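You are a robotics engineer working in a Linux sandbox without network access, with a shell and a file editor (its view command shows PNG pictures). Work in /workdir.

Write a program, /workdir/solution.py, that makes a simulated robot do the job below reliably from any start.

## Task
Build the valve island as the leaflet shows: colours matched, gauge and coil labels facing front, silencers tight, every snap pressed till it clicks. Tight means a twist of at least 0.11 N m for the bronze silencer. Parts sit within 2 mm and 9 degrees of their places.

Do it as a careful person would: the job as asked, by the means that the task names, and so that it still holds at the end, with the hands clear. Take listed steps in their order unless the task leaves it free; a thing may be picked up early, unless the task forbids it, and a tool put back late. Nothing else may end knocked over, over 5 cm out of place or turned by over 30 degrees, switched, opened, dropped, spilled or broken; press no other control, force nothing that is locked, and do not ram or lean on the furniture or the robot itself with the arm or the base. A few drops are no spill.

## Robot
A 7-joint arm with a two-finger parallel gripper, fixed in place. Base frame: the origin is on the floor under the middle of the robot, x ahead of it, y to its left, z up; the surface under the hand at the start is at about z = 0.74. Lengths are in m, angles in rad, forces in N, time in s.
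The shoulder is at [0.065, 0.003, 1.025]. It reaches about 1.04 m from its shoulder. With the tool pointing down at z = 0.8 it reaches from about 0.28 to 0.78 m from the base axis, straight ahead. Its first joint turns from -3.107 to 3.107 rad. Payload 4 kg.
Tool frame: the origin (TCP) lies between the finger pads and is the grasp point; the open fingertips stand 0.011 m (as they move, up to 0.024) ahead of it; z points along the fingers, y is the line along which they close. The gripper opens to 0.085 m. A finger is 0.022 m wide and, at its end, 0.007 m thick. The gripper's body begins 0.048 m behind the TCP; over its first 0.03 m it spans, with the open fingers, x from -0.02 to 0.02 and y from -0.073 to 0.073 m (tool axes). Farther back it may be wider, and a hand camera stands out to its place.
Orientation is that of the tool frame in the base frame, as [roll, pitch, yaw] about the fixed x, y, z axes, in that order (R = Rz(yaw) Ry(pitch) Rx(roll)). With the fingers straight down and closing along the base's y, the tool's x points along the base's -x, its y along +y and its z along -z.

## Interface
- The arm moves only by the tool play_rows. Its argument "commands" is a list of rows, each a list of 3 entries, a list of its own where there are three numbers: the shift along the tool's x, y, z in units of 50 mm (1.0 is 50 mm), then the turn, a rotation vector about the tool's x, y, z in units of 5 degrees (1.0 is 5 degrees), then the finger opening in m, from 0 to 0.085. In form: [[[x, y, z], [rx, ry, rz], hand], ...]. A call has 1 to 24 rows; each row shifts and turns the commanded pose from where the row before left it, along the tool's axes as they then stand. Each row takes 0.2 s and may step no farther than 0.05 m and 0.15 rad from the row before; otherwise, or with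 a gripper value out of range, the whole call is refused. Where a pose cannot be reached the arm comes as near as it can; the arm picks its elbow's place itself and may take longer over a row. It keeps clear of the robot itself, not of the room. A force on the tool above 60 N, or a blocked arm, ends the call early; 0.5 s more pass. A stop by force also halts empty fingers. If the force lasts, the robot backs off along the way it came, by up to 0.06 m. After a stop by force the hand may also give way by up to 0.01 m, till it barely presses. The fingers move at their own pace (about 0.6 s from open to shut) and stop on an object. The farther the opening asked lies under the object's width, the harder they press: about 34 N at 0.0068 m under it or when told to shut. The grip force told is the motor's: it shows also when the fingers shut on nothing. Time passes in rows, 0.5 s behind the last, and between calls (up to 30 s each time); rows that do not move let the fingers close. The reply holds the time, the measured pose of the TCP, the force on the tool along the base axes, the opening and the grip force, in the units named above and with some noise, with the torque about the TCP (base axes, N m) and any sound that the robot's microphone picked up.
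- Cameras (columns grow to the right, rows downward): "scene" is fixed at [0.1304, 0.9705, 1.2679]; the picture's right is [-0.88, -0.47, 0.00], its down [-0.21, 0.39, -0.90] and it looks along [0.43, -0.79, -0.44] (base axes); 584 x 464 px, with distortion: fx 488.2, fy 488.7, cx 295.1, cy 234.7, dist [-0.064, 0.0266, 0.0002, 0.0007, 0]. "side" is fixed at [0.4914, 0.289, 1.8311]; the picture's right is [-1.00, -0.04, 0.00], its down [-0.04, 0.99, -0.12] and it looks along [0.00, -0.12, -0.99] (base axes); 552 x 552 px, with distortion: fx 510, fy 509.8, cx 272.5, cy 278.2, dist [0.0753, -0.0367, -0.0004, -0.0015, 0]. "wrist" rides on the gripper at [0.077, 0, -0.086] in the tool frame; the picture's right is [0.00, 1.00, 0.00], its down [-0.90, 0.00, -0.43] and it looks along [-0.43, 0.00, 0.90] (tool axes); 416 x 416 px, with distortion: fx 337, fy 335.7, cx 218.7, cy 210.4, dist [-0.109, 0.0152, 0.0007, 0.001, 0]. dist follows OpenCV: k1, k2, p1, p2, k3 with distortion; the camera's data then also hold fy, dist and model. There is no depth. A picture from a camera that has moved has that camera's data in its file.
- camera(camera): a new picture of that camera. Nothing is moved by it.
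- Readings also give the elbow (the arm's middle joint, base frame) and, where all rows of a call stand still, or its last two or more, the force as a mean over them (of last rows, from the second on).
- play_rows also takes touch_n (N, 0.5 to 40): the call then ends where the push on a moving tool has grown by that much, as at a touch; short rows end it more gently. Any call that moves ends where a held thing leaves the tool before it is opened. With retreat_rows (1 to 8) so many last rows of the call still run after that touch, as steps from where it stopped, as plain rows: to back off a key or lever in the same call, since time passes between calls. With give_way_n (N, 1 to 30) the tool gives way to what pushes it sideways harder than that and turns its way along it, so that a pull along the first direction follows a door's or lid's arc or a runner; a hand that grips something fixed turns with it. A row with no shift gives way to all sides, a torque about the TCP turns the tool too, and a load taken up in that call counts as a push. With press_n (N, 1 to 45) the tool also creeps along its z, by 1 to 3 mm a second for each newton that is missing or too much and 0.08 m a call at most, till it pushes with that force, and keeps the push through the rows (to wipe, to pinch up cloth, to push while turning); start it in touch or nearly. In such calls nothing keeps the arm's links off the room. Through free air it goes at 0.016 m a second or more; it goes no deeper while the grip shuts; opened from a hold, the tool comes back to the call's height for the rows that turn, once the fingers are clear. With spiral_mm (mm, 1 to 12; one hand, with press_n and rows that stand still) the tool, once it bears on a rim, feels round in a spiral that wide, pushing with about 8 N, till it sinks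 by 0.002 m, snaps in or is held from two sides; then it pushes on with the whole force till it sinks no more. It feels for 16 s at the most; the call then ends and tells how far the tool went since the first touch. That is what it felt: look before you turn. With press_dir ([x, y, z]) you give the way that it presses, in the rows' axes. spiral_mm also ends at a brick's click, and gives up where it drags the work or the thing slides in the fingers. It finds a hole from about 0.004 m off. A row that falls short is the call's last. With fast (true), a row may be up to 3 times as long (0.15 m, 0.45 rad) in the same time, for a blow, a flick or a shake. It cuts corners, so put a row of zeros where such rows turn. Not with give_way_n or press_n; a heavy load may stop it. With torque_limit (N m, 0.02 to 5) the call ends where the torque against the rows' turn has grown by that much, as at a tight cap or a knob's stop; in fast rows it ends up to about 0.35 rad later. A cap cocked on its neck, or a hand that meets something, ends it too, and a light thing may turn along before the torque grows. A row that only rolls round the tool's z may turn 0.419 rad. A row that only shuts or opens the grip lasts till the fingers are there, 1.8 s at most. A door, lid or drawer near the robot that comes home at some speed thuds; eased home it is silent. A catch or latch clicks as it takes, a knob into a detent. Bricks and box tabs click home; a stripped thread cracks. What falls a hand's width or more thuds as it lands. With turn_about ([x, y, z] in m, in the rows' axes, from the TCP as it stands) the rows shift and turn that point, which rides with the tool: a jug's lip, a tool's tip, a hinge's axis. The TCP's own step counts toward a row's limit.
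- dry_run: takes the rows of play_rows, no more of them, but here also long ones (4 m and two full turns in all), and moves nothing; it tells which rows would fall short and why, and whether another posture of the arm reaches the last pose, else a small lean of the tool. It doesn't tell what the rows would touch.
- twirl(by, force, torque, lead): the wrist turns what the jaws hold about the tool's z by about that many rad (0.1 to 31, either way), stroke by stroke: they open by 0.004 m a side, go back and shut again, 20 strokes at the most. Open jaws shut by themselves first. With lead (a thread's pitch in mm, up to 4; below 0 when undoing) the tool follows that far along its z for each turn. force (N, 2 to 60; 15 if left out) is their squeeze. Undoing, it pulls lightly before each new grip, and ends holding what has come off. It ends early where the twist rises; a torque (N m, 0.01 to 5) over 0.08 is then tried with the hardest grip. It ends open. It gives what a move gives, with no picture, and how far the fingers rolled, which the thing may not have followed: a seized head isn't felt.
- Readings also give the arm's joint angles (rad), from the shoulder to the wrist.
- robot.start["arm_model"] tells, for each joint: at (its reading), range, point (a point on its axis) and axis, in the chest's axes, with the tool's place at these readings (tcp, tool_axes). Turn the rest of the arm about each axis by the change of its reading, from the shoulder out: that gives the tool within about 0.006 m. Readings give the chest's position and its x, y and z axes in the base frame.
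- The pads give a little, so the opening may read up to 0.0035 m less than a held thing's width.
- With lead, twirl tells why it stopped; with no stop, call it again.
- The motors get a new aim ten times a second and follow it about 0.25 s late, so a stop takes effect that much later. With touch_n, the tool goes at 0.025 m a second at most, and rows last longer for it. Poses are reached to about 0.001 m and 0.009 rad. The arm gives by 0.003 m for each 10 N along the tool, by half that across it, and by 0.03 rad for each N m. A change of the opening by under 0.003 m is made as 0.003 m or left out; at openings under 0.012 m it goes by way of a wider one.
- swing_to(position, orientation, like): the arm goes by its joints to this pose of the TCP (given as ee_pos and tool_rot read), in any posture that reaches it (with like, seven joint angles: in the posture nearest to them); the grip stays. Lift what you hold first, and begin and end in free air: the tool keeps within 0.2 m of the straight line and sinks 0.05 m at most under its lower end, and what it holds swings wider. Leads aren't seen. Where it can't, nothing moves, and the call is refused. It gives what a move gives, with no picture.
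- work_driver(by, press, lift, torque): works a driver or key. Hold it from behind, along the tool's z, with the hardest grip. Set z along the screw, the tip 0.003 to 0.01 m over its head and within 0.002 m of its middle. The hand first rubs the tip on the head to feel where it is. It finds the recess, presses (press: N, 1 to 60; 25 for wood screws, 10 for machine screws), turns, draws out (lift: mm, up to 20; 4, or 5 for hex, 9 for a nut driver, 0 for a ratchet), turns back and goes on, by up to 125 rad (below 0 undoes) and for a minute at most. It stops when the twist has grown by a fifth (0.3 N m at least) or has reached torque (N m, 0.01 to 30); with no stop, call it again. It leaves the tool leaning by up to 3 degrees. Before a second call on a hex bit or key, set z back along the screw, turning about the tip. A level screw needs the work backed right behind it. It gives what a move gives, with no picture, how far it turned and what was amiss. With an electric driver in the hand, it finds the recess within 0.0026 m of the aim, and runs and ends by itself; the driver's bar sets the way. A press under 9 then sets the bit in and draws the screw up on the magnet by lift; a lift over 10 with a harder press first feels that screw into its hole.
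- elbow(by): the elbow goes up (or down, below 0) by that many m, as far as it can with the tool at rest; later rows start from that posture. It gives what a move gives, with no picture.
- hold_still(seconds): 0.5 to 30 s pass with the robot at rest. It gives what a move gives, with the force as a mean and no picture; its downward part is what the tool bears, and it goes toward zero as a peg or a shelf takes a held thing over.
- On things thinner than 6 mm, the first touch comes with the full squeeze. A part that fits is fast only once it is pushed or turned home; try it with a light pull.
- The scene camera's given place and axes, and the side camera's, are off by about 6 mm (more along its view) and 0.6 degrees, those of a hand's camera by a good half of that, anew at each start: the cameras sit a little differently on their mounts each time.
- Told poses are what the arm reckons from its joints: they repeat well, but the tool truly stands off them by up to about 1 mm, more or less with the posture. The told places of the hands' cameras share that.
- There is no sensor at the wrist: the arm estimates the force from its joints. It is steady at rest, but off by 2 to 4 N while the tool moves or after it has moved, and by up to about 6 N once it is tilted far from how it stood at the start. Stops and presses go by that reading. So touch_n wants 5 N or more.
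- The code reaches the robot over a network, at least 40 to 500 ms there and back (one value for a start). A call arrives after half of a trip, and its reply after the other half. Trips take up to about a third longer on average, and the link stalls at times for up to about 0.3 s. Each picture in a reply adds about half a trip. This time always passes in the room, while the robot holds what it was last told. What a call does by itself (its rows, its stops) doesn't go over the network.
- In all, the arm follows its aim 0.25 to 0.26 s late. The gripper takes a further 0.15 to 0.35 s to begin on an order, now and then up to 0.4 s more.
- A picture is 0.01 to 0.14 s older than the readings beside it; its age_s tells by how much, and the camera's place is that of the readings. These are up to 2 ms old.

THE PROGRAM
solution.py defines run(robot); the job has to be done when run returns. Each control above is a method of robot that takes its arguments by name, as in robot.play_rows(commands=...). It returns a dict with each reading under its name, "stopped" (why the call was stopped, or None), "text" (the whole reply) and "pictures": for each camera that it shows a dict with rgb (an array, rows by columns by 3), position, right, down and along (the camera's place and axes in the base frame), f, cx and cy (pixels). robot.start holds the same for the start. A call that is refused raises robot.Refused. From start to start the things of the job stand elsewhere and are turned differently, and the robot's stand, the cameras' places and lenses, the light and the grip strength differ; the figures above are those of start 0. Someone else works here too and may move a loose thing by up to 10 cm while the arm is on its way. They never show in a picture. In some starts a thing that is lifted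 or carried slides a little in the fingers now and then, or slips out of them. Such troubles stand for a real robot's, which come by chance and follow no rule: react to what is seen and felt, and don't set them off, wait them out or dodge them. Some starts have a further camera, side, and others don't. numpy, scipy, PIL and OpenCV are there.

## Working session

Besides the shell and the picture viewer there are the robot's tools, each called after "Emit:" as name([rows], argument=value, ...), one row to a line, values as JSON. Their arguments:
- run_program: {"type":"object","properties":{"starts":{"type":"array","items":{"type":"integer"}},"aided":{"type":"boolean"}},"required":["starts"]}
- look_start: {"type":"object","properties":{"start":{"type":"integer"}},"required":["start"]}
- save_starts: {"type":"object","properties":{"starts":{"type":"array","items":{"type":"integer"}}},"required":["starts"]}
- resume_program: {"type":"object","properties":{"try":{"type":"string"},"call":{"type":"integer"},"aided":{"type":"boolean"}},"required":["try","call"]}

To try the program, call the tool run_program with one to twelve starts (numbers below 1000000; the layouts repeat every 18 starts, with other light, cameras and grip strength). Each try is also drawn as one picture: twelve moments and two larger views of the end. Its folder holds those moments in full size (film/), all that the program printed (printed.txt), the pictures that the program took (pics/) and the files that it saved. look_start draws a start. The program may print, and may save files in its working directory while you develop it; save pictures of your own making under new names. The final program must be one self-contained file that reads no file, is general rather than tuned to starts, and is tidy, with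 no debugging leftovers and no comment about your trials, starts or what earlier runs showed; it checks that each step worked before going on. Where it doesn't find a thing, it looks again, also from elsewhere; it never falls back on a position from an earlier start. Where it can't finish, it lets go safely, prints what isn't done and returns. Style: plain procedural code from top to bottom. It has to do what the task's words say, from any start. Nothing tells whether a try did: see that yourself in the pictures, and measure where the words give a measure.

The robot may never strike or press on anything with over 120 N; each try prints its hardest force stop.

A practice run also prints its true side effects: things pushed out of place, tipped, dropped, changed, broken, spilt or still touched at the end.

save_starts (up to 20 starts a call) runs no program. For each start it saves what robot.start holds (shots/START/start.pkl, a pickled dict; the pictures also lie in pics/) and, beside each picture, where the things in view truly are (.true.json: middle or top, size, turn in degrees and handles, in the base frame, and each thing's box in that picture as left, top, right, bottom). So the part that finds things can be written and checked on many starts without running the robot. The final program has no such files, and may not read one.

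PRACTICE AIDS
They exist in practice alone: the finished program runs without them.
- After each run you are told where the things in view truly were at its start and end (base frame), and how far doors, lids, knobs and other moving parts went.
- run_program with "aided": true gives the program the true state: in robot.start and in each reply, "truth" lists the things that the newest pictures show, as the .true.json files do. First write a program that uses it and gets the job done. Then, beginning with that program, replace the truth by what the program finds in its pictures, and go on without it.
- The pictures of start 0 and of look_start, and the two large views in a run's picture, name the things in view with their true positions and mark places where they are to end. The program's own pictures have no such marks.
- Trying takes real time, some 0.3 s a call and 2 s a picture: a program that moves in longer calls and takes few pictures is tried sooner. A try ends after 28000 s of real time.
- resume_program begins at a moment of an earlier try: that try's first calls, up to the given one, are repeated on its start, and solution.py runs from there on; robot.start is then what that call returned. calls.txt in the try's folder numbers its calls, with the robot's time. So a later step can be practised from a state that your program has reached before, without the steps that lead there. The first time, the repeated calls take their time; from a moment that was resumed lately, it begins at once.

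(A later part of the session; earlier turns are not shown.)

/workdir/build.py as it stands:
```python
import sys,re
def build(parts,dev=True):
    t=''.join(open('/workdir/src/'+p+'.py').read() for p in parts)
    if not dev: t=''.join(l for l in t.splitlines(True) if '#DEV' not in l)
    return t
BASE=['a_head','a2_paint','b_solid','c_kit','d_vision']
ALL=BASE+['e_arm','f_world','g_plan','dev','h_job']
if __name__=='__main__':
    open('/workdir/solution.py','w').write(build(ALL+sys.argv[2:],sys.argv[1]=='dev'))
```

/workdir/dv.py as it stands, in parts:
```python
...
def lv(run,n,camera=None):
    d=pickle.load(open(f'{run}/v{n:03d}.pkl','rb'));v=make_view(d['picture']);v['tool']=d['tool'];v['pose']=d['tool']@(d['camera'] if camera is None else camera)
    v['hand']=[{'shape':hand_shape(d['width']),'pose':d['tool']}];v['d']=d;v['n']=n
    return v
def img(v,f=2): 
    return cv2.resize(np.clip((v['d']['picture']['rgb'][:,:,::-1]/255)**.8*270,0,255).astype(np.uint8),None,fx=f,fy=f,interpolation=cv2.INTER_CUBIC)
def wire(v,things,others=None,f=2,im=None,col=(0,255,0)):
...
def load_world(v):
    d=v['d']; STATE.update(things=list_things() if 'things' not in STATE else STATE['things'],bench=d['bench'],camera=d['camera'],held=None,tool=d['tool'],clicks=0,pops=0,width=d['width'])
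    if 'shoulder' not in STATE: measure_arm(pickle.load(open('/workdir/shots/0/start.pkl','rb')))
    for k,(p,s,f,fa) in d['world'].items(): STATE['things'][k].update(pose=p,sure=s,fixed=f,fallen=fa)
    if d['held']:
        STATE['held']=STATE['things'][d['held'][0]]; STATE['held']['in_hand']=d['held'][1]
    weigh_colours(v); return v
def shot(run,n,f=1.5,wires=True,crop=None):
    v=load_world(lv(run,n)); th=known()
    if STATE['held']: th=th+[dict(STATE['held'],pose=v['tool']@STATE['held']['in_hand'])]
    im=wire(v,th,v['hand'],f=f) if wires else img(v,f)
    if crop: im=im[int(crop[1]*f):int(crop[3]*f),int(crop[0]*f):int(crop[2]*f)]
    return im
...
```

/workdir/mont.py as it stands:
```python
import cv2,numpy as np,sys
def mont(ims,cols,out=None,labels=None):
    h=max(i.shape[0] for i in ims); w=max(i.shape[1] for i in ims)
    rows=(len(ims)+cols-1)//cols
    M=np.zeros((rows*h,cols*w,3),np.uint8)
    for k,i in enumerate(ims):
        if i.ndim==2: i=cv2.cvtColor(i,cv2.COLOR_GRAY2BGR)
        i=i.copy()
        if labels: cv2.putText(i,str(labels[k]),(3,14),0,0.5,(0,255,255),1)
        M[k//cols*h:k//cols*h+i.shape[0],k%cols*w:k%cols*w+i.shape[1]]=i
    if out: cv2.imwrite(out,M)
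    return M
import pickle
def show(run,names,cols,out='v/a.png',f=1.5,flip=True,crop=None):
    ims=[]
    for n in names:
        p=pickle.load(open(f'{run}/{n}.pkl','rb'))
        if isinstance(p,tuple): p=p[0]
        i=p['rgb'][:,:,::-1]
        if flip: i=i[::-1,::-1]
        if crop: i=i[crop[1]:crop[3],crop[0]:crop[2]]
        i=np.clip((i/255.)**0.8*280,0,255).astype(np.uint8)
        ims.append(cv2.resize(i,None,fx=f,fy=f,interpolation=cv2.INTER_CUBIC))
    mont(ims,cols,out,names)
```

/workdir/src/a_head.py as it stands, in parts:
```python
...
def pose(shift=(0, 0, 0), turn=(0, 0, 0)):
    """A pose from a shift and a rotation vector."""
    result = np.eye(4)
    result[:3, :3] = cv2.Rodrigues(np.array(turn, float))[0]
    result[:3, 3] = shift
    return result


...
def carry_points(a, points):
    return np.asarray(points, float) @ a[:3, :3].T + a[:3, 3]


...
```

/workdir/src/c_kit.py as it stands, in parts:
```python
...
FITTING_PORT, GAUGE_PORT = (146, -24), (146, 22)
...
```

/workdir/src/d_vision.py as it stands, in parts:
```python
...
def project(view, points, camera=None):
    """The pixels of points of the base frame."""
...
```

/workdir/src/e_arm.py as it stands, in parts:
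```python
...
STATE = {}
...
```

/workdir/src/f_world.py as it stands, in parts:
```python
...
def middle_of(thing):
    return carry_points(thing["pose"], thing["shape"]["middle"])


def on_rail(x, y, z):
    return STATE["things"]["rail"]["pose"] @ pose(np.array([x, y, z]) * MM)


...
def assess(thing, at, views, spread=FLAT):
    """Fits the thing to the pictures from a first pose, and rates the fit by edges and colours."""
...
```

```bash
cd /workdir && sed -n 128,166p runs/014_start30/log.txt | cut -c1-200; echo; sed -n 240,278p runs/014_start39/log.txt | cut -c1-220
```

```text
[490s v36]   grip 1.32 [-0.2  0.1 -0. ] [ 0.1 -0.1 -0.1] w 0.024 [1.32 1.24 0.76 0.46 0.05 1.18 0.78 0.08 1.  ]
[490s v36]   aim 0.77 [0.1617 0.2917 0.0002]
[500s v36]     before [-0.2 -0.1 40. ] F [-1.  0. -1.] w 24.0 32.3  
[504s v36]     touch [-0.  -0.1  2.5] F [0. 0. 1.] w 24.0 32.7  stop
[506s v36]     bears [-0.   0.   2.4] F [-2. -0.  6.] w 24.0 32.4  
[508s v36]     eased  F [-3. -0.  4.] w 24.0 31.9  
[517s v37]   check e/c/s 0.69 0.61 0.82 [ 0.2  0.3 -0.6] [-0.1 -0.6 -0.1]
[517s v37] == coil on the green valve
[517s v37]   plan coil 3 [ 0.4405 -0.0111  0.755 ] cost 1.3 w24 tip [ 0. -0. 13.] h30 l0 o36 -> home h-0 l0 o33
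[523s v38]   plan coil 3 [ 0.4416 -0.0109  0.755 ] cost 1.2 w24 tip [ 0. -0. 13.] h30 l-0 o36 -> home h-0 l0 o33
[530s v38]     down [ 0.2  0.1 -0.3] F [-1.  0. -0.] w 36.4 0.1  
[533s v38]     shut [ 0.2  0.2 -0.1] F [-1.  0. -0.] w 24.0 35.3  
[537s v38]    .  stopped in row 3: the held thing left the tool; the commanded pose is now the measured one w 0.0136 [0.4459, -0.0078, 0.8501]
[537s v38] TROUBLE coil on the green valve it slipped out of the fingers
[539s v38] == coil on the blue valve
[539s v38]   plan coil 4 [ 0.5804 -0.0812  0.755 ] cost 0.5 w24 tip [ 0. -0. 13.] h26 l0 o36 -> home h-0 l0 o36
[543s v39]   found coil 3 [ 0.5809 -0.0809  0.755 ] up [-0. -0. -1.] yaw 116 e/c/s 0.97 0.92 1.00
[558s v40] TROUBLE coil on the blue valve no way to take it was found
[562s v40] == coil on the green valve
[576s v42] TROUBLE coil on the green valve no way to take it was found
[580s v42] == coil on the blue valve
[594s v44] TROUBLE coil on the blue valve no way to take it was found
[598s v44] == coil on the green valve
[623s v46] TROUBLE coil on the green valve no way to take it was found
[628s v46] == coil on the blue valve
[642s v48] TROUBLE coil on the blue valve no way to take it was found
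[648s v48] == coil on the green valve
[661s v50] TROUBLE coil on the green valve no way to take it was found
[666s v50] == coil on the blue valve
[680s v52] TROUBLE coil on the blue valve no way to take it was found
[685s v52] == coil on the green valve
[699s v54] TROUBLE coil on the green valve no way to take it was found
[705s v54] == coil on the blue valve
[720s v56] TROUBLE coil on the blue valve no way to take it was found
[727s v56] END ['coil on the green valve (no way to take it was found)', 'coil on the blue valve (no way to take it was found)', 'red cap', 'yellow cap', 'green cap', 'blue cap', 'back silencer', 'fro

[1105s v61] == push-in fitting
[1105s v61]   plan fitting [0.71   0.2747 0.7497] cost 8.0 w18 tip [ 0.  0. 12.] h11 l30 o30 -> home h-60 l-60 o30
[1117s v62]   plan fitting [0.7099 0.2742 0.7497] cost 7.7 w18 tip [ 0.  0. 12.] h11 l30 o30 -> home h-60 l-60 o30
[1130s v62]     down [-0.5 -0.1 -0.2] F [2. 3. 4.] w 29.9 0.1  
[1132s v62]     shut [-0.4 -0.1 -0.2] F [2. 3. 4.] w 18.7 33.7  
[1141s v63]   grip 1.19 [-0.2  0.3 -0.1] [-0.1  0.1  0.2] w 0.0187 [ 1.19  1.13  0.1  -0.33 -0.29  1.06 -0.25  0.05  0.86]
[1141s v63]   aim 0.83 [ 0.5164 -1.1305 -0.0029]
[1149s v63]     before [-0.2  0.1 21.7] F [2. 1. 2.] w 18.7 33.8  
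[1152s v63]     touch [ 0.   0.4 11.8] F [1. 0. 6.] w 18.7 34.2  stop
[1154s v63]     bears [ 0.   0.4 11.8] F [1. 1. 6.] w 18.7 34.0  
[1156s v63]     eased  F [1. 0. 2.] w 18.7 33.7  
[1165s v64]   check e/c/s 0.16 -0.38 0.85 [ 0.6 -0.3  2. ] [ 0.6  0.1 -1.6]
[1173s v65]   check e/c/s 0.12 -0.16 1.00 [ 0.9 -0.6  2.2] [ 0.3  1.6 -1.6]
[1180s v66]   check e/c/s 0.23 0.18 1.00 [ 1.  -1.1 14.2] [0.5 1.6 0.5]
[1180s v66] TROUBLE push-in fitting it is not in its seat
[1182s v66] == gauge
[1182s v66]   plan gauge [0.715  0.0204 0.7814] cost 1.9 w40 tip [ 0. -0. 22.] h0 l0 o52 -> home h-0 l-0 o47
[1187s v67]   plan gauge [0.7147 0.0202 0.7814] cost 1.8 w40 tip [ 0. -0. 22.] h-0 l-0 o52 -> home h-0 l-0 o47
[1193s v67]     down [ 0.4 -0.  -0.2] F [ 1. -1.  3.] w 52.6 0.2  
[1195s v67]     shut [ 0.4 -0.   0. ] F [ 2. -1.  3.] w 39.6 29.5  
[1202s v68]   grip 1.37 [-0.8  0.1  1.2] [ 0.1 -0.5 -0. ] w 0.0396 [1.29 1.35 1.33 0.29 0.02 1.37 1.29 0.22 1.2 ]
[1202s v68]   aim 0.71 [0.3205 0.6044 0.0003]
[1209s v68]     before [-0.1 -0.2 21.2] F [2. 2. 2.] w 39.6 29.2  
[1211s v68]     touch [ 0.  -0.  16.2] F [1. 1. 2.] w 39.6 29.3  stop
[1213s v68]     bears [ 0.1 -0.  16.2] F [-0.  1.  7.] w 39.6 29.4  
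[1219s v68]    .  stopped in row 6: it sank and bears again, or is held from two sides; the commanded pose is now the measured one w 0.0396 [0.6055, 0.1028, 0.8169]
[1219s v68]     spiral [-2.7 -1.9  0.6] F [2. 2. 3.] w 39.6 29.2 {'the tool went since the first touch': [-0.0029, -0.0016, -0.0153]} stop
[1222s v68]    . snap  w 0.0396 [0.6058, 0.1035, 0.815]
[1222s v68]     press 21  F [ 4.  3. 19.] w 39.6 29.5  
[1224s v68]     eased  F [2. 4. 0.] w 39.6 28.9  
[1232s v69]   check e/c/s 0.78 0.97 1.00 [-0.1 -0.1 -0.2] [0.  1.1 0.2]
[1232s v69] == push-in fitting
[1331s v83] TROUBLE push-in fitting it was not found
[1335s v83] == push-in fitting
[1430s v97] TROUBLE push-in fitting it was not found
[1434s v97] == push-in fitting
[1529s v111] TROUBLE push-in fitting it was not found
[1532s v111] == push-in fitting
[1622s v125] TROUBLE push-in fitting it was not found
```

```bash
cd /workdir && python - <<'E'
exec(open('dv.py').read())
ims=[shot('runs/014_start39',n,1.4,True) for n in (63,64,65,66,68,69)]+[shot('runs/014_start39',n,1.4,False) for n in (70,71)]
mont(ims,4,'v/a.png',[63,64,65,66,68,69,70,71])
E
```

```text
(no output)
```

View /workdir/v/a.png

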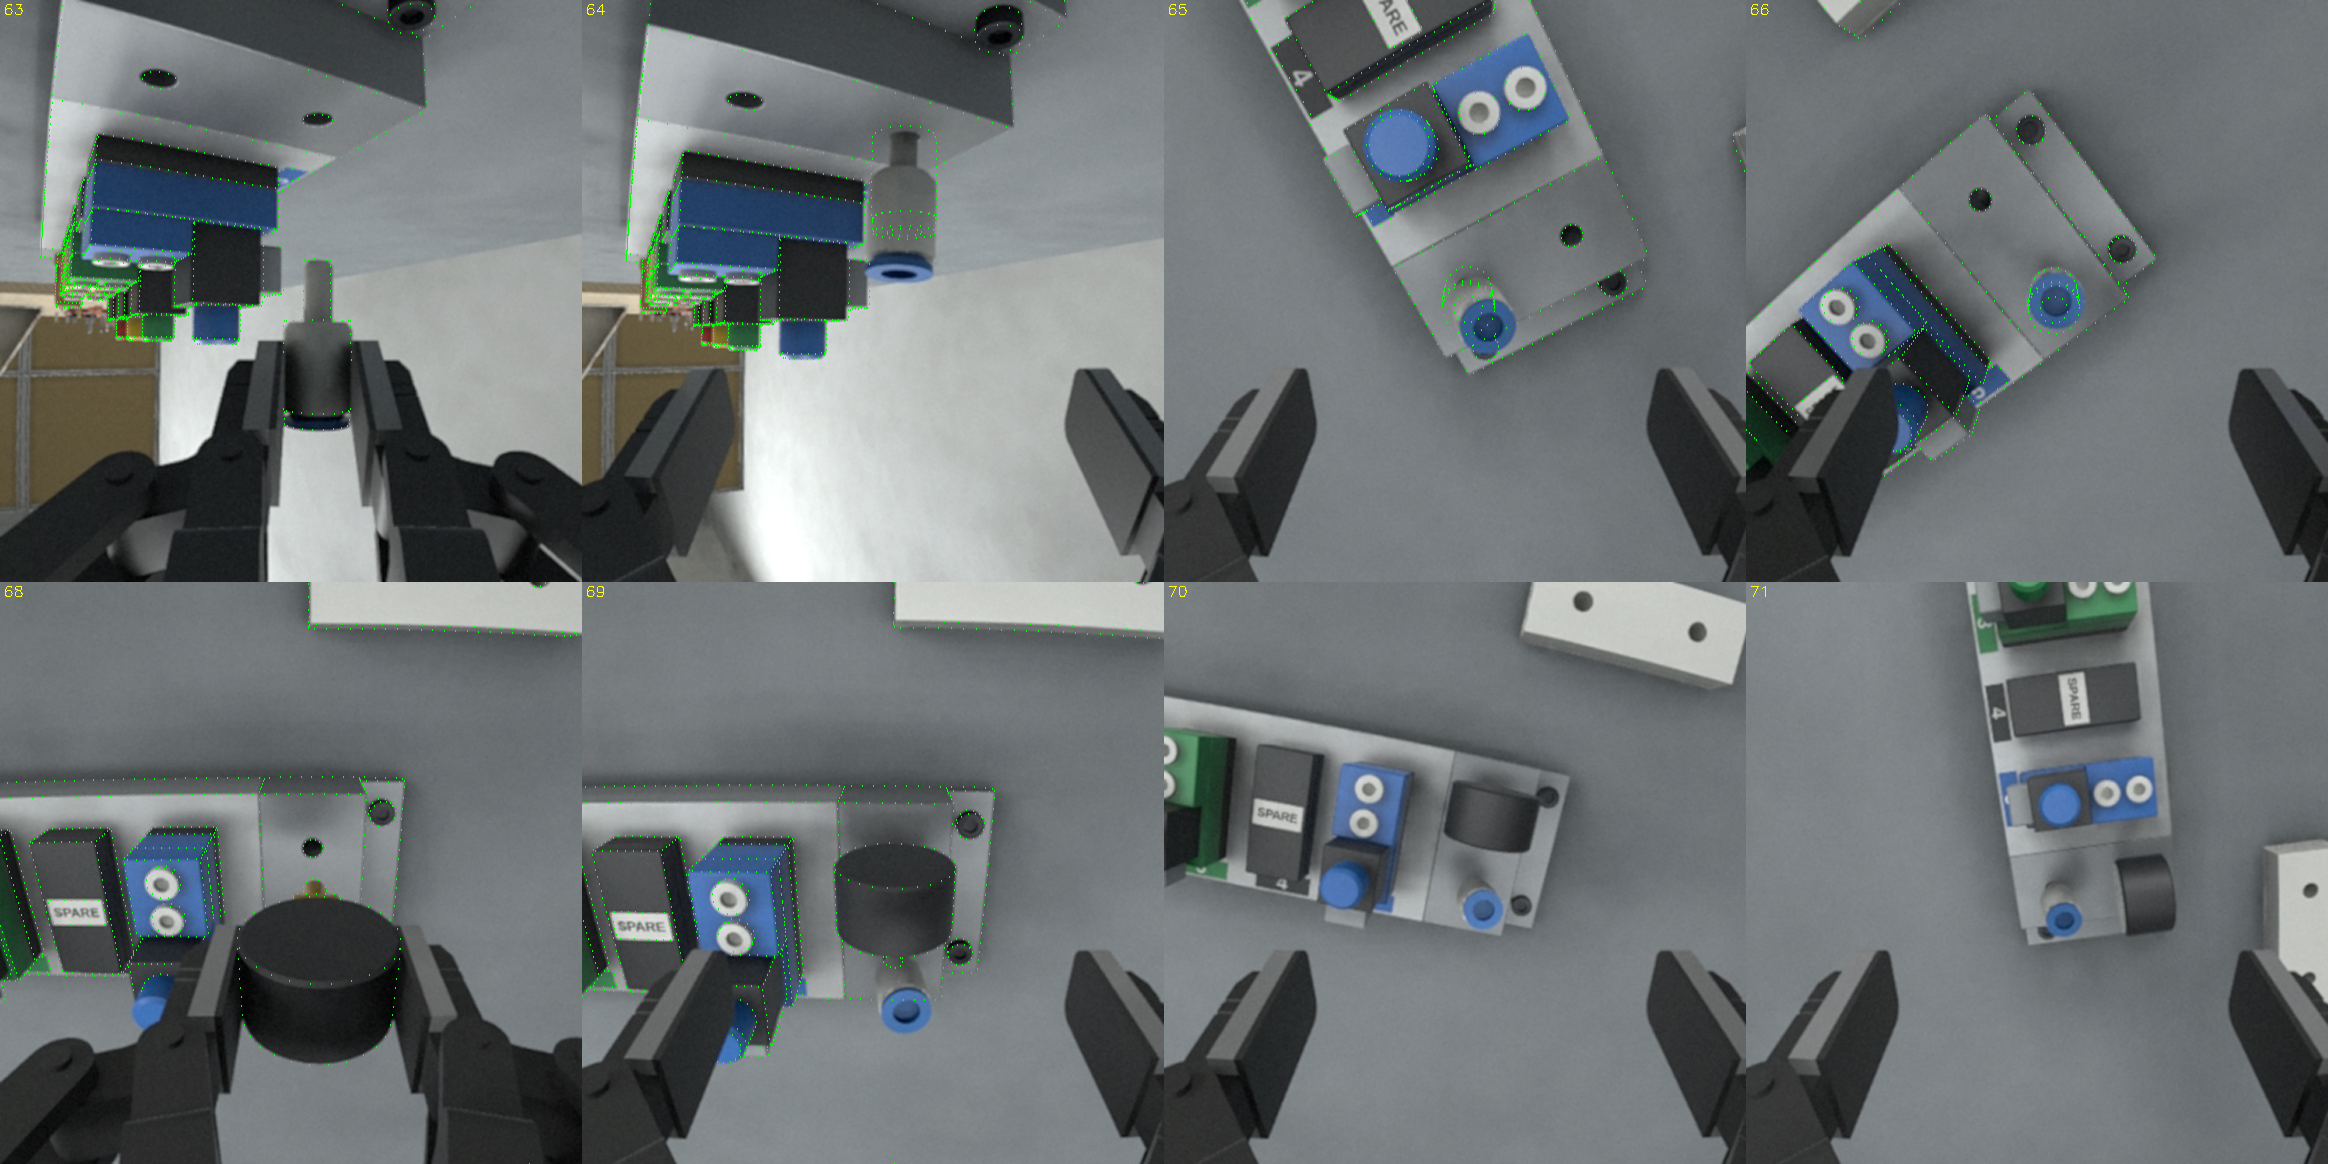

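```bash
cd /workdir && for r in runs/01[024]_*; do echo "-- $r"; awk '/== push-in/{p=1} /== gauge/{p=0} p' $r/log.txt | grep "plan.*home\|touch\|bears\|spiral\|check\|snap\|fingertips\|press" | cut -c1-150 | head -14; done; ls runs/014_start39/film
```

```text
-- runs/010_start2
[996s v67]   plan fitting [0.4839 0.2252 0.7496] cost 6.8 w18 tip [ 0.  0. 12.] h90 l-45 o30 -> home h45 l45 o30
[1006s v68]   plan fitting [0.4823 0.2257 0.7496] cost 6.7 w18 tip [ 0.  0. 12.] h91 l-45 o30 -> home h45 l45 o30
[1034s v69]     touch [-0.1 -0.3 10.1] F [ 2. -1. -2.] w 18.4 39.6  stop
[1052s v69]     spiral [-0.8 -2.8  4.7] F [12.  4.  9.] w 18.8 40.0 {'the tool went since the first touch': [-0.0011, -0.0022, -0.0023]} 
[1054s v69]     press 16.799999999999997 [-0.9 -2.8  4.6] F [11.  3. 15.] w 18.8 40.2  
[1055s v69]     press 24 [-1.  -3.   4.4] F [ 9.  2. 23.] w 18.8 39.5  
[1063s v70]   check e/c/s 0.57 1.09 1.00 [-0.9 -0.4  7.2] [ 0.2 -0.  -0.4]
[1112s v73]   plan fitting [ 0.6109 -0.0464  0.7755] cost 1.2 w18 tip [0. 2. 6.] h30 l15 o30 -> home h30 l15 o30
-- runs/012_start19
[983s v55]   plan fitting [ 0.589  -0.0794  0.7497] cost 7.8 w18 tip [ 0.  0. 12.] h-40 l-30 o30 -> home h60 l60 o30
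[997s v56]   plan fitting [ 0.5898 -0.0798  0.7497] cost 7.7 w18 tip [ 0.  0. 12.] h-40 l-30 o30 -> home h60 l60 o30
[1030s v57]     touch [ 0.  -0.1 12.1] F [ 1.  2. -0.] w 18.9 34.2  stop
[1032s v57]     bears [-0.1 -0.2  7.4] F [1. 2. 2.] w 18.9 33.5  
[1041s v58]   check e/c/s 0.82 0.93 1.00 [-0.1  0.4  5.4] [ 0.4  0.5 -0.7]
[1054s v58]     fingertips 20 [ 1.8 -0.1  3.2] F [-6. -1. 21.] w 0.0 26.8  
[1056s v58]    . snap  w 0.0 [0.6117, 0.0035, 0.8215]
[1056s v58]     fingertips 32 [ 0.8 -0.2 -1.1] F [-11.  -0.  33.] w 0.0 26.6  
[1063s v59]   check e/c/s 0.81 0.97 0.99 [-0.2  0.  -0.7] [ 0.3 -0.6  0.4]
-- runs/012_start24
[1170s v68]   plan fitting [ 0.5202 -0.1454  0.7488] cost 8.1 w18 tip [ 0.  0. 12.] h39 l30 o30 -> home h-75 l-60 o30
[1183s v69]   plan fitting [ 0.5213 -0.1404  0.7488] cost 7.9 w18 tip [ 0.  0. 12.] h24 l30 o30 -> home h-75 l-60 o30
[1233s v72]   plan fitting [ 0.5167 -0.1482  0.749 ] cost 6.8 w18 tip [ 0.  0. 12.] h45 l45 o30 -> home h-45 l-45 o30
[1244s v73]   plan fitting [ 0.5146 -0.1451  0.749 ] cost 6.7 w18 tip [ 0.  0. 12.] h45 l45 o30 -> home h-45 l-45 o30
[1278s v74]     touch [-0.7  0.1 12.2] F [-1.  0.  1.] w 18.8 40.1  stop
[1280s v74]     bears [-0.5 -0.  11.3] F [-2. -0.  7.] w 18.8 39.5  
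[1283s v74]    .  stopped in row 6: it sank and bears again, or is held from two sides; the commanded pose is now the measured one w 0.0188 [0.5727, -
[1283s v74]     spiral [-0.5 -0.2  5.9] F [ 1. -0.  0.] w 18.8 40.4 {'the tool went since the first touch': [0.0, 0.0, -0.0054]} stop
[1292s v75]   check e/c/s 0.33 0.36 0.85 [ 0.2 -0.4  3. ] [-0.8 -0.8  0.2]
[1298s v76]   check e/c/s 0.92 0.94 1.00 [-0.3 -0.3  4.7] [ 1.2 -0.7 -0.3]
[1310s v76]     fingertips 20 [1.1 0.  3.9] F [-5.  1. 20.] w 0.0 35.2  
[1312s v76]    . snap  w 0.0 [0.5614, 0.0042, 0.8216]
[1312s v76]     fingertips 32 [ 0.5  0.2 -0.3] F [-9.  1. 33.] w 0.0 34.5  
[1319s v77]   check e/c/s 0.84 0.98 1.00 [-0.2 -0.2 -0.3] [-0.  -0.5 -0.6]
-- runs/012_start30
[1183s v67]   plan fitting [0.762  0.0967 0.7498] cost 8.0 w18 tip [ 0.  0. 12.] h59 l30 o30 -> home h-75 l-60 o30
[1196s v68]   plan fitting [0.7616 0.0971 0.7498] cost 7.9 w18 tip [ 0.  0. 12.] h59 l30 o30 -> home h-75 l-60 o30
[1229s v69]     touch [-0.1  0.4 12. ] F [-0.  0.  1.] w 18.8 38.0  stop
[1231s v69]     bears [ 0.1 -0.1 10.9] F [-2. -0.  6.] w 18.8 38.2  
[1240s v70]   check e/c/s 0.09 -0.36 0.84 [1.9 0.3 2.5] [-0.2  1.3 -0.8]
[1247s v71]   check e/c/s 0.16 0.47 1.00 [ 1.4 -1.6  3.6] [-1.7  1.3 -0.3]
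[1253s v72]   check e/c/s 0.73 0.97 1.00 [ 2.4 -0.5  8.9] [0.7 3.1 0.3]
-- runs/012_start33
[2058s v201]   plan fitting [ 0.4952 -0.1982  0.7494] cost 8.0 w18 tip [ 0.  0. 12.] h44 l-30 o30 -> home h45 l60 o30
[2070s v202]   plan fitting [ 0.4975 -0.1974  0.7496] cost 7.8 w18 tip [ 0.  0. 12.] h24 l-30 o30 -> home h45 l60 o30
[2078s v203]   plan fitting [ 0.4976 -0.1969  0.7496] cost 7.7 w18 tip [ 0.  0. 12.] h24 l-30 o30 -> home h45 l60 o30
[2107s v204]     touch [0.5 0.3 9.5] F [-1.  0. -1.] w 18.8 24.3  stop
[2109s v204]     bears [0.3 0.  7.5] F [-3.  0.  6.] w 18.8 24.2  
[2118s v205]   check e/c/s 0.79 0.92 1.00 [0.2 0.3 5.8] [-0.2  0.3 -1. ]
[2130s v205]     fingertips 20 [ 1.5 -0.9  3.4] F [-4.  1. 20.] w 0.0 20.1  
[2132s v205]    . snap  w 0.0 [0.612, -0.0964, 0.8215]
[2132s v205]     fingertips 32 [ 0.5 -0.5 -1. ] F [-10.   2.  32.] w 0.0 20.0  
[2139s v206]   check e/c/s 0.85 0.91 0.99 [-0.4  0.1 -0.7] [ 0.1 -0.3  1. ]
-- runs/014_start30
-- runs/014_start33
[1130s v65]   plan fitting [ 0.4952 -0.1982  0.7496] cost 8.0 w18 tip [ 0.  0. 12.] h44 l-30 o30 -> home h45 l60 o30
[1143s v66]   plan fitting [ 0.4994 -0.1987  0.7498] cost 7.8 w18 tip [ 0.  0. 12.] h26 l-30 o30 -> home h45 l60 o30
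[1154s v67]   plan fitting [ 0.4994 -0.1986  0.7498] cost 7.7 w18 tip [ 0.  0. 12.] h26 l-30 o30 -> home h45 l60 o30
[1185s v68]     touch [-0.3  0.2 10.6] F [-3.  0.  5.] w 18.8 24.7  stop
[1187s v68]     bears [-0.1  0.4 10.8] F [-2.  0.  7.] w 18.8 24.5  
[1197s v69]   check e/c/s 0.84 1.00 1.00 [-0.9 -0.4 10. ] [ 1.3 -1.5 -0.2]
[1203s v70]   check e/c/s 0.48 0.73 1.00 [-0.4  0.3  6.7] [ 1.  -0.9 -0.2]
[1210s v71]   check e/c/s 0.78 0.90 1.00 [-0.9 -0.8 14. ] [ 1.1 -3.  -0.8]
[1224s v71]     fingertips [ 2.1  0.2 -3.9] F [1. 1. 6.] w 0.0 23.6  
[1226s v71]     press 20  F [ 3. -0. 19.] w 0.0 19.4  
[1229s v71]    . snap  w 0.0 [0.6102, -0.0962, 0.8216]
[1229s v71]     press 32  F [ 5.  1. 32.] w 0.0 20.3  
[1237s v72]   check e/c/s 0.83 0.90 0.99 [-0.5 -0.  -0.4] [ 0.4 -0.7  0.8]
-- runs/014_start36
-- runs/014_start39
[1105s v61]   plan fitting [0.71   0.2747 0.7497] cost 8.0 w18 tip [ 0.  0. 12.] h11 l30 o30 -> home h-60 l-60 o30
[1117s v62]   plan fitting [0.7099 0.2742 0.7497] cost 7.7 w18 tip [ 0.  0. 12.] h11 l30 o30 -> home h-60 l-60 o30
[1152s v63]     touch [ 0.   0.4 11.8] F [1. 0. 6.] w 18.7 34.2  stop
[1154s v63]     bears [ 0.   0.4 11.8] F [1. 1. 6.] w 18.7 34.0  
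[1165s v64]   check e/c/s 0.16 -0.38 0.85 [ 0.6 -0.3  2. ] [ 0.6  0.1 -1.6]
[1173s v65]   check e/c/s 0.12 -0.16 1.00 [ 0.9 -0.6  2.2] [ 0.3  1.6 -1.6]
[1180s v66]   check e/c/s 0.23 0.18 1.00 [ 1.  -1.1 14.2] [0.5 1.6 0.5]
-- runs/014_start41
-- runs/014_start47
[1140s v63]   plan fitting [ 0.5295 -0.0998  0.7492] cost 6.8 w18 tip [ 0.  0. 12.] h45 l45 o30 -> home h-45 l-45 o30
[1153s v64]   plan fitting [ 0.5295 -0.0975  0.7492] cost 6.7 w18 tip [ 0.  0. 12.] h45 l45 o30 -> home h-45 l-45 o30
[1184s v65]     touch [-0.7  0.2  9.7] F [ 0. -1. -2.] w 18.9 32.8  stop
[1188s v65]     bears [-0.2 -0.4  6.4] F [-2.  0.  6.] w 18.9 32.5  
[1198s v66]   check e/c/s 0.31 0.29 0.87 [ 0.6 -0.3  3.7] [-0.9 -1.7  0.1]
[1205s v67]   check e/c/s 0.54 0.70 1.00 [ 0.5 -0.3  4.5] [ 1.6 -0.8 -2. ]
[1218s v67]     fingertips [ 1.3 -0.2  1. ] F [-1. -0.  7.] w 0.0 24.9  
[1220s v67]    . snap  w 0.0 [0.5609, 0.0539, 0.8215]
[1220s v67]     press 20  F [-0.  0. 15.] w 0.0 25.5  
[1228s v68]   check e/c/s 0.85 0.93 0.98 [-0.6  0.2 -0.8] [ 0.3 -1.   0.5]
00_0s.png
01_57s.png
02_111s.png
03_174s.png
04_242s.png
05_372s.png
06_513s.png
07_743s.png
08_915s.png
09_1158s.png
10_1354s.png
11_1627s.png
```

```bash
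cd /workdir && for r in runs/01[24]_*; do echo "-- $r"; awk '/== /{p=0} /== gauge/{p=1} p' $r/log.txt | grep "plan.*home\|touch\|bears\|spiral\|grip\|aim\|shut" | cut -c1-170 | tail -n +2 | head -14; done; python - <<'E'
exec(open('dv.py').read())
ims=[]
for run,n in [('014_start39',68),('014_start47',70),('014_start33',74),('012_start24',79)]:
    v=load_world(lv('runs/'+run,n)); th=STATE['held']; 
    if not th: print(run,n,'none'); continue
    a=v['tool']@th['in_hand']; print(run,carry_points(a,th['shape']['middle']),[t for t in v['d']['truth'] if 'gauge' in t['name']])
    ims.append(wire(v,[dict(th,pose=a)],v['hand'],f=4)[700:1450,500:1250])
    v=load_world(lv('runs/'+run,n-1)); th=STATE['things']['gauge']; t=assess(th,th['pose'],[v]); print('  before',middle_of(t),t['merit'],[t for t in v['d']['truth'] if 'gauge' in t['name']])
    ims.append(wire(v,[t],v['hand'],f=4)[400:1150,500:1250])
mont(ims,4,'v/a.png')
E
```

```text
-- runs/012_start19
[1068s v60]   plan gauge [ 0.765  -0.0805  0.7813] cost 2.3 w40 tip [ 0.  2. 22.] h0 l15 o52 -> home h-0 l15 o47
[1075s v60]     shut [-0.3 -0.5  0.2] F [ 0. -1. -0.] w 40.0 31.4  
[1081s v61]   grip 0.8 [-0.2  0.1  0. ] [ 0.  -0.2  0. ] w 0.04 [0.8  0.76 0.73 0.21 0.73 0.37]
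[1081s v61]   aim 0.66 [-0.0169  0.4137  0.0002]
[1091s v61]     touch [-0.1 -0.8 15.5] F [-1. -2. -2.] w 40.0 32.0  stop
[1093s v61]     bears [ 0.3 -0.3  4.4] F [ 0. -0. -2.] w 40.0 31.4  
-- runs/012_start24
[1324s v78]   plan gauge [ 0.7145 -0.08    0.7807] cost 1.8 w40 tip [ 0. -0. 22.] h0 l-0 o52 -> home h0 l0 o47
[1331s v78]     shut [-0.2 -0.9  0.5] F [-2.  1.  2.] w 40.0 37.5  
[1337s v79]   grip 0.94 [0.1 0.  0.2] [ 0.  -1.1  0. ] w 0.04 [0.94 0.83 0.79 0.41 0.81 0.81]
[1337s v79]   aim 0.76 [-0.1959  0.6132  0.0007]
[1346s v79]     touch [ 0.1  0.1 16.7] F [-2. -1.  2.] w 40.0 37.3  stop
[1347s v79]     bears [ 0.2  0.1 16.6] F [-4. -2.  7.] w 40.0 36.8  
[1354s v79]    . snap stopped in row 6: it sank and bears again, or is held from two sides; the commanded pose is now the measured one w 0.04 [0.6057, 0.004, 0.8143]
[1354s v79]     spiral [-0.2 -0.7 -0.8] F [ 1. -1.  1.] w 40.0 36.9 {'the tool went since the first touch': [-0.0002, -0.0008, -0.0173]} stop
-- runs/012_start30
[1259s v73]   plan gauge [ 0.7646 -0.0306  0.7814] cost 2.3 w40 tip [ 0.  2. 22.] h0 l15 o52 -> home h-0 l15 o47
[1266s v73]     shut [0.6 0.1 0.1] F [ 1. -1. -0.] w 40.0 31.7  
[1272s v74]   grip 0.84 [-0.1  0.1  0.1] [ 0.  -0.5  0. ] w 0.04 [0.84 0.76 0.73 0.24 0.73 0.73]
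[1272s v74]   aim 0.66 [0.0272 0.3841 0.    ]
[1283s v74]     touch [ 0.1 -0.3  1.2] F [ 1. -1. -0.] w 40.0 31.5  stop
[1285s v74]     bears [ 0.2 -0.2  1. ] F [-1. -1.  6.] w 40.0 32.1  
-- runs/012_start33
[2143s v207]   plan gauge [ 0.7655 -0.1801  0.7812] cost 2.3 w40 tip [ 0.  2. 22.] h0 l15 o52 -> home h0 l15 o47
[2151s v207]     shut [ 1.1  0.8 -0.2] F [-0.  2.  0.] w 40.0 24.7  
[2156s v208]   grip 0.86 [-0.2  0.1  0.1] [ 0. -1.  0.] w 0.04 [0.86 0.79 0.76 0.28 0.76 0.77]
[2156s v208]   aim 0.58 [-0.2617  0.3763  0.0002]
[2168s v208]     touch [ 0.2 -0.4  1.4] F [0. 2. 1.] w 40.0 24.7  stop
[2170s v208]     bears [ 0.3 -0.4  1.2] F [-1.  2.  6.] w 40.0 24.7  
-- runs/014_start30
-- runs/014_start33
[1242s v73]   plan gauge [ 0.7653 -0.1799  0.7814] cost 2.3 w40 tip [ 0.  2. 22.] h0 l15 o52 -> home h0 l15 o47
[1250s v73]     shut [-0.1  0.5 -0.2] F [-0.  2.  2.] w 40.0 24.7  
[1256s v74]   grip 1.2 [-5.5  0.2 17.5] [-0.  -1.1  0.2] w 0.0367 [ 0.34  0.92  0.86  0.86  0.85  0.6   1.2   0.31 -0.09]
[1256s v74]   aim 0.69 [-0.152   0.2032  0.0002]
[1266s v74]     touch [-0.8 -0.4  0.1] F [-0.  2.  2.] w 36.7 25.8  stop
[1269s v74]     bears [-0.3 -0.4  0. ] F [-2.  2.  7.] w 36.7 25.7  
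-- runs/014_start36
-- runs/014_start39
[1187s v67]   plan gauge [0.7147 0.0202 0.7814] cost 1.8 w40 tip [ 0. -0. 22.] h-0 l-0 o52 -> home h-0 l-0 o47
[1195s v67]     shut [ 0.4 -0.   0. ] F [ 2. -1.  3.] w 39.6 29.5  
[1202s v68]   grip 1.37 [-0.8  0.1  1.2] [ 0.1 -0.5 -0. ] w 0.0396 [1.29 1.35 1.33 0.29 0.02 1.37 1.29 0.22 1.2 ]
[1202s v68]   aim 0.71 [0.3205 0.6044 0.0003]
[1211s v68]     touch [ 0.  -0.  16.2] F [1. 1. 2.] w 39.6 29.3  stop
[1213s v68]     bears [ 0.1 -0.  16.2] F [-0.  1.  7.] w 39.6 29.4  
[1219s v68]    .  stopped in row 6: it sank and bears again, or is held from two sides; the commanded pose is now the measured one w 0.0396 [0.6055, 0.1028, 0.8169]
[1219s v68]     spiral [-2.7 -1.9  0.6] F [2. 2. 3.] w 39.6 29.2 {'the tool went since the first touch': [-0.0029, -0.0016, -0.0153]} stop
-- runs/014_start41
-- runs/014_start47
[1233s v69]   plan gauge [ 0.7143 -0.03    0.7808] cost 1.8 w40 tip [ 0. -0. 22.] h0 l-0 o52 -> home h-0 l-0 o47
[1241s v69]     shut [ 0.5 -0.2  0.1] F [ 2. -2. -1.] w 40.0 28.3  
[1247s v70]   grip 1.37 [-1.   0.1  1.2] [ 0.1 -0.7 -0. ] w 0.04 [ 1.15  1.29  1.27  0.23 -0.05  1.37  1.26  0.35  1.16]
[1247s v70]   aim 0.7 [-0.1382  0.5475  0.0006]
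[1254s v70]     touch [ 0.4  0.3 15.7] F [ 1.  1. -1.] w 40.0 28.2  stop
[1256s v70]     bears [ 0.4  0.3 15.7] F [-1.  1.  6.] w 40.0 28.6  
[1262s v70]    .  stopped in row 6: it sank and bears again, or is held from two sides; the commanded pose is now the measured one w 0.04 [0.6047, 0.0539, 0.8163]
[1262s v70]     spiral [-2.9 -0.7  0.5] F [2. 0. 3.] w 40.0 28.6 {'the tool went since the first touch': [-0.0035, -0.0008, -0.0152]} stop
014_start39 [0.6076 0.104  0.8456] [{'name': 'pressure gauge', 'centre': [0.608, 0.104, 0.845], 'size': [0.04, 0.024, 0.068], 'yaw': -90.0, 'tilt': 0, 'foot_top_z': [0.811, 0.879]}]
  before [0.7147 0.0202 0.7814] 1.6963637487690044 [{'name': 'pressure gauge', 'centre': [0.715, 0.02, 0.781], 'size': [0.04, 0.024, 0.068], 'yaw': -90.0, 'tilt': 0, 'foot_top_z': [0.747, 0.815]}]
014_start47 [0.6063 0.0534 0.846 ] [{'name': 'pressure gauge', 'centre': [0.607, 0.053, 0.846], 'size': [0.04, 0.024, 0.068], 'yaw': -90.0, 'tilt': 1, 'foot_top_z': [0.812, 0.88]}]
  before [ 0.7143 -0.03    0.7808] 1.5949629511065744 [{'name': 'pressure gauge', 'centre': [0.715, -0.03, 0.781], 'size': [0.04, 0.024, 0.068], 'yaw': -90.0, 'tilt': 0, 'foot_top_z': [0.747, 0.815]}]
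014_start33 [ 0.6575 -0.0965  0.8466] [{'name': 'pressure gauge', 'centre': [0.657, -0.097, 0.829], 'size': [0.04, 0.024, 0.068], 'yaw': -91.0, 'tilt': 1, 'foot_top_z': [0.794, 0.863]}]
  before [ 0.7653 -0.1799  0.7814] 1.7310989567956623 [{'name': 'pressure gauge', 'centre': [0.765, -0.18, 0.781], 'size': [0.04, 0.024, 0.068], 'yaw': -90.0, 'tilt': 0, 'foot_top_z': [0.747, 0.815]}]
012_start24 [0.6069 0.0042 0.846 ] [{'name': 'pressure gauge', 'centre': [0.608, 0.004, 0.847], 'size': [0.04, 0.024, 0.068], 'yaw': -89.0, 'tilt': 1, 'foot_top_z': [0.812, 0.881]}]
  before [ 0.7145 -0.08    0.7807] 1.7727268468739683 [{'name': 'pressure gauge', 'centre': [0.715, -0.08, 0.781], 'size': [0.04, 0.024, 0.068], 'yaw': -90.0, 'tilt': 0, 'foot_top_z': [0.747, 0.815]}]
```

View /workdir/v/a.png

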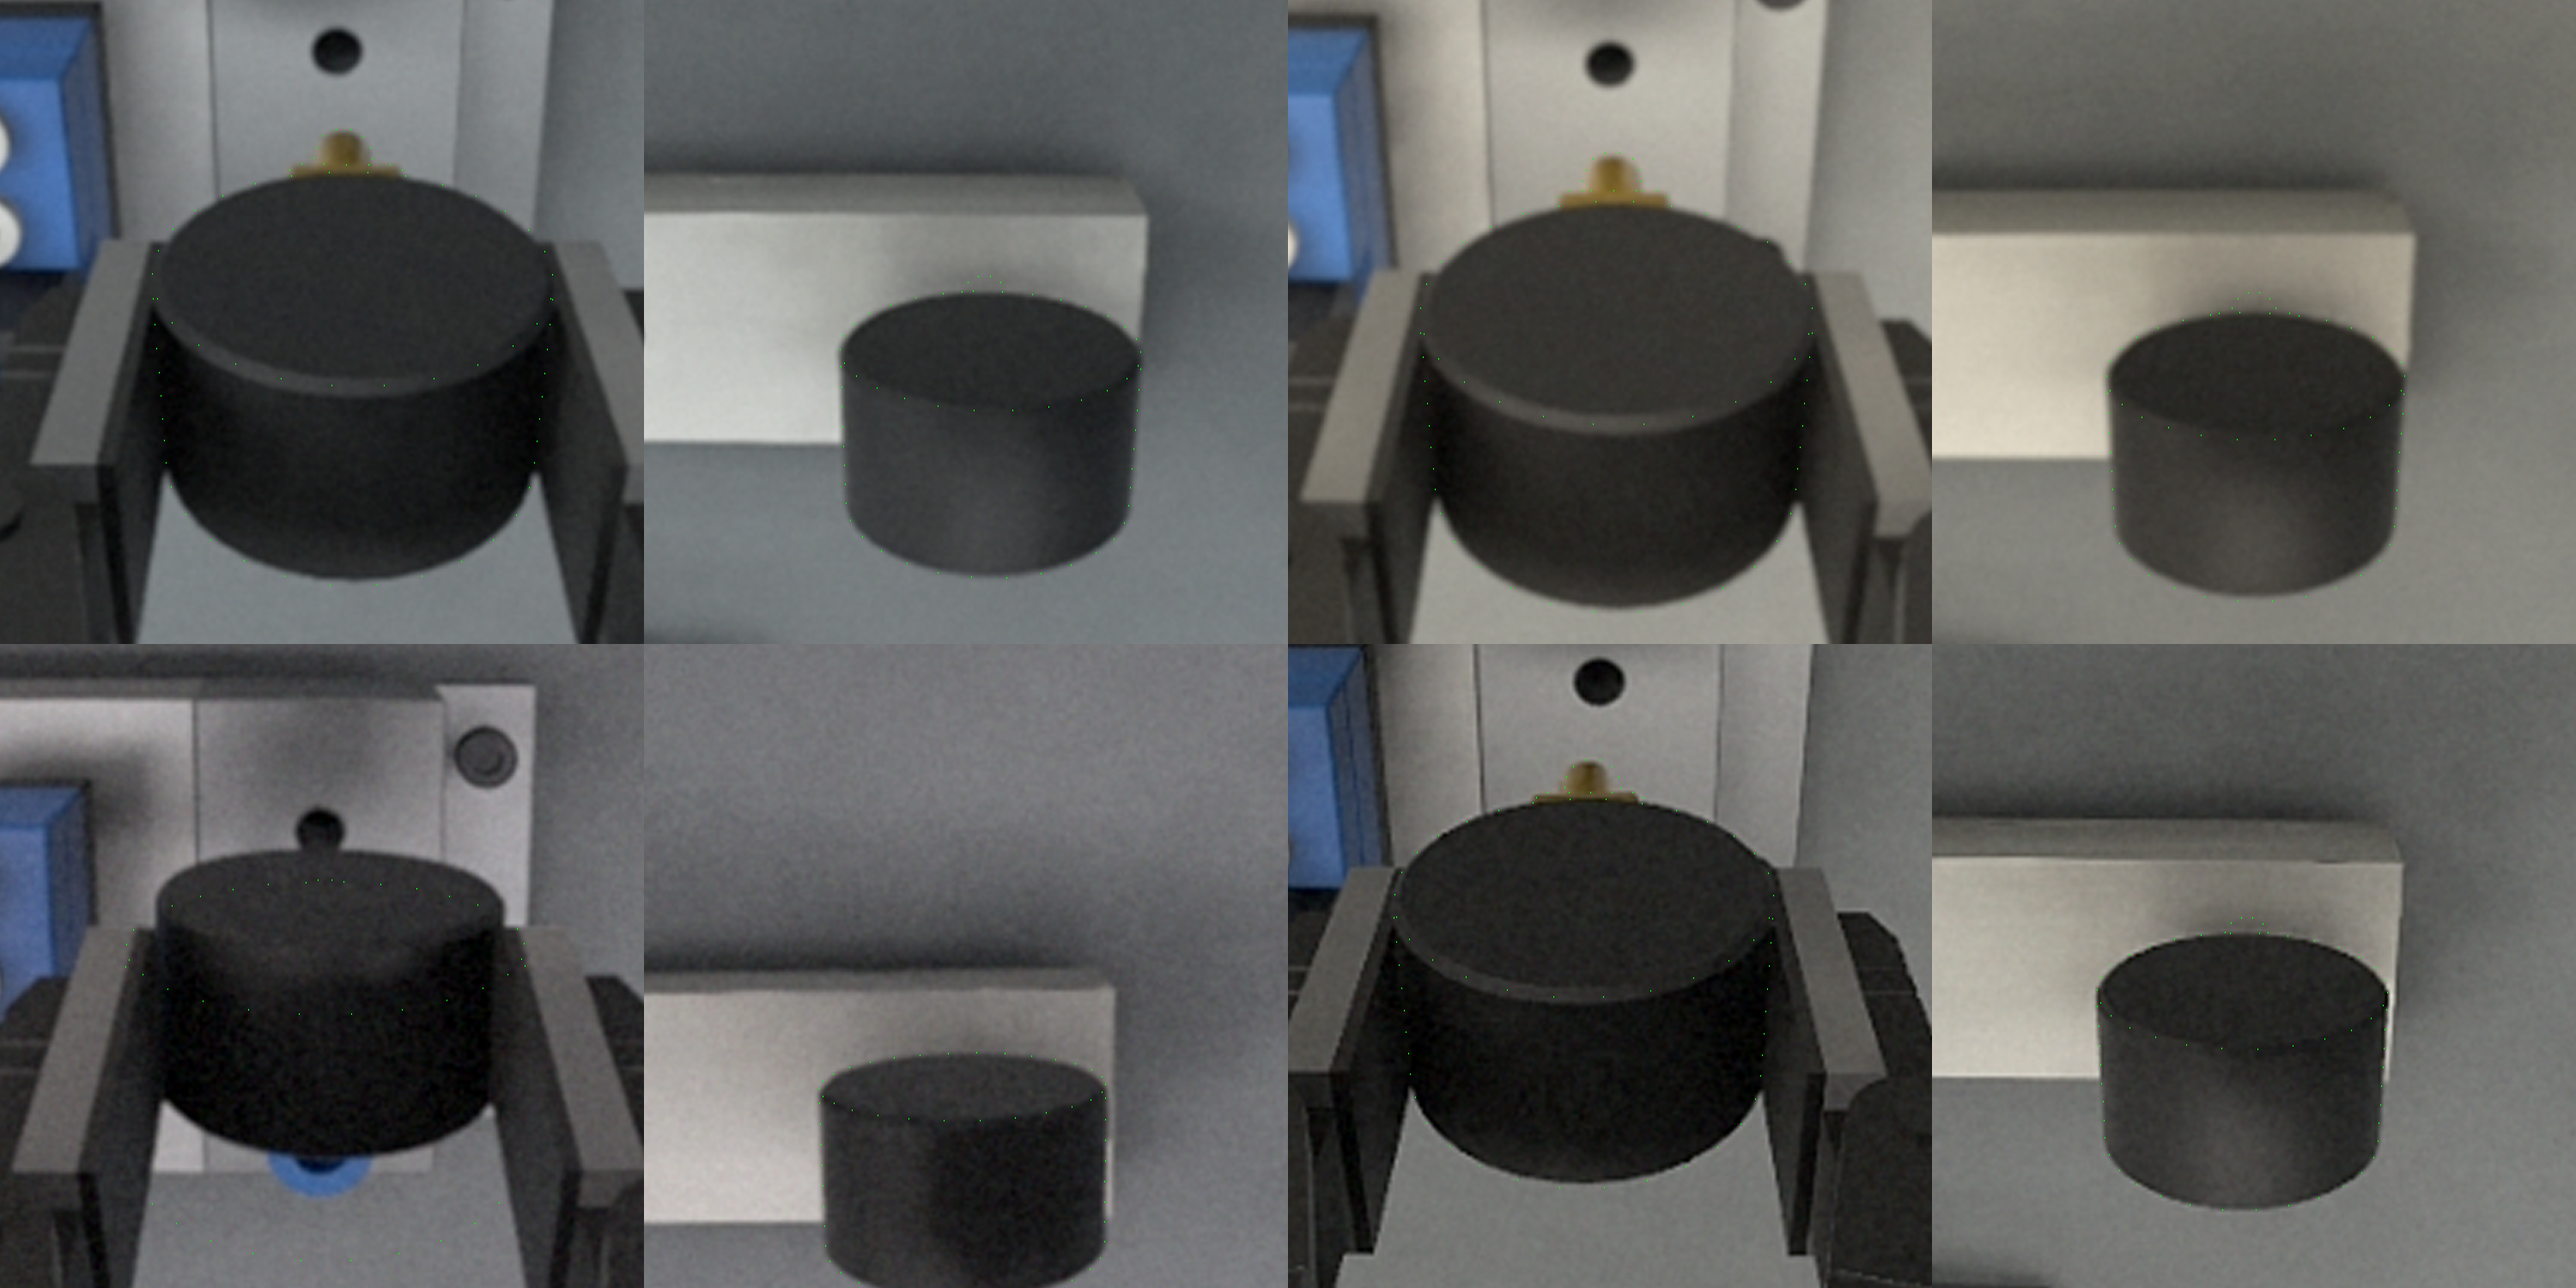

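```bash
cd /workdir && cat t_fit2.py | head -40; python - <<'E'
exec(open('dv.py').read())
ims=[]
for run,n in [('014_start39',64),('014_start39',63),('014_start33',69),('012_start30',70),('014_start47',66),('012_start24',75)]:
    v=load_world(lv('runs/'+run,n)); a=on_rail(*FITTING_PORT,30+20); 
    if STATE['held']: a=v['tool']@STATE['held']['in_hand']@pose([0,0,.008])
    p=project(v,a[:3,3]).astype(int); x,y=np.clip(p-70,0,416-140)*4
    ims.append(img(v,4)[y:y+560,x:x+560])
mont(ims,3,'v/a.png')
E
```

```text
exec(open('dv.py').read())
def fit(make,p0,cases,name,iters=4):
    p=np.array(p0,float); data=[]
    for run,ns,nm,spread in cases:
        vs=[load_world(lv('/workdir/runs/'+run,n)) for n in ns]
        t=dict(STATE['things'][nm]); 
        data.append((vs,t,[dict(o) for o in known(t)],spread))
    for it in range(iters):
        s=make(p); J=[];E=[];W=[];blocks=[]
        ss=[make(p+0.02*e) for e in np.eye(len(p))]
        for vs,t,others,spread in data:
            t['shape']=s
            ag=refine(t,vs,others,spread,reaches=(4,2.5,1.5)); print(round(ag,2),end=' ')
            Jc=[];Jp=[]
            for v in vs:
                m=edge_marks(v,t,others,2.5)
                e=mark_errors(m,t['pose']); E.append(e); W.append(m['weight'])
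                J.append(np.stack([(mark_errors(dict(m,points=q['edge'][m['index']]),t['pose'])-e)/0.02 if len(q['edge'])==len(s['edge']) else 0*e for q in ss],1))
                Jp.append(np.stack([(mark_errors(m,pose(1e-5*d)@t['pose'])-e)/1e-2 for d in np.eye(3)[:2]],1))
            blocks.append(np.vstack(Jp))
        import scipy.linalg
        A=np.c_[np.vstack(J),scipy.linalg.block_diag(*blocks)]; e=np.concatenate(E); w=np.concatenate(W)/(1+(e/1.0)**2)
        d=-np.linalg.solve(A.T@(A*w[:,None])+np.eye(A.shape[1])*1,A.T@(w*e))
        p+=d[:len(p)]; print(name,p.round(2))
    for vs,t,o,sp in data: print(t['pose'][:3,3])
    return p,data
def mk(p): return shape([cylinder(0,0,p[0],-p[1],0,'white',sides=12),cylinder(0,0,p[2],0,p[3],'white'),cylinder(0,0,p[4],p[3]+1,p[5],'blue'),cylinder(0,0,p[6],p[5],p[5]+FILM,'bore',sides=12)],4*MM)
PAINTS['bore']=((0.42,0.6,0.95),(0.1,0.2,0.35)); PAINT_INDEX={name: i for i, name in enumerate(PAINTS)}; PAINT_TOP, PAINT_SIDE = np.array(list(PAINTS.values())).transpose(1, 0, 2)
fit(mk,[3.8,17,9.2,24,8.9,27.5,4.7],[('011_start2',[71,72,73],'fitting',FLAT),('010_start2',[66],'fitting',FLAT),('010_start2',[68],'fitting',FLAT)],'fitting')
def mk(p): return shape([cylinder(0, 0, 6.3, -8, 0, "brass", sides=12), cylinder(0, 0, p[0], 0, p[1], "brass"),
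                  cylinder(0, 0, p[2], p[1], p[3], "bronze"), cylinder(0, 0, p[2], p[3], p[4], "bronze", taper=p[5]/10)],4*MM)
fit(mk,[10.5,7,10,39,40.5,8.5],[('010_start2',[61,63],'silencer 2',FLAT),('010_start2',[65],'silencer 1',FLAT),('010_start2',[62],'silencer 1',FLAT),('010_start2',[58],'silencer 2',FLAT)],'silencer')
```

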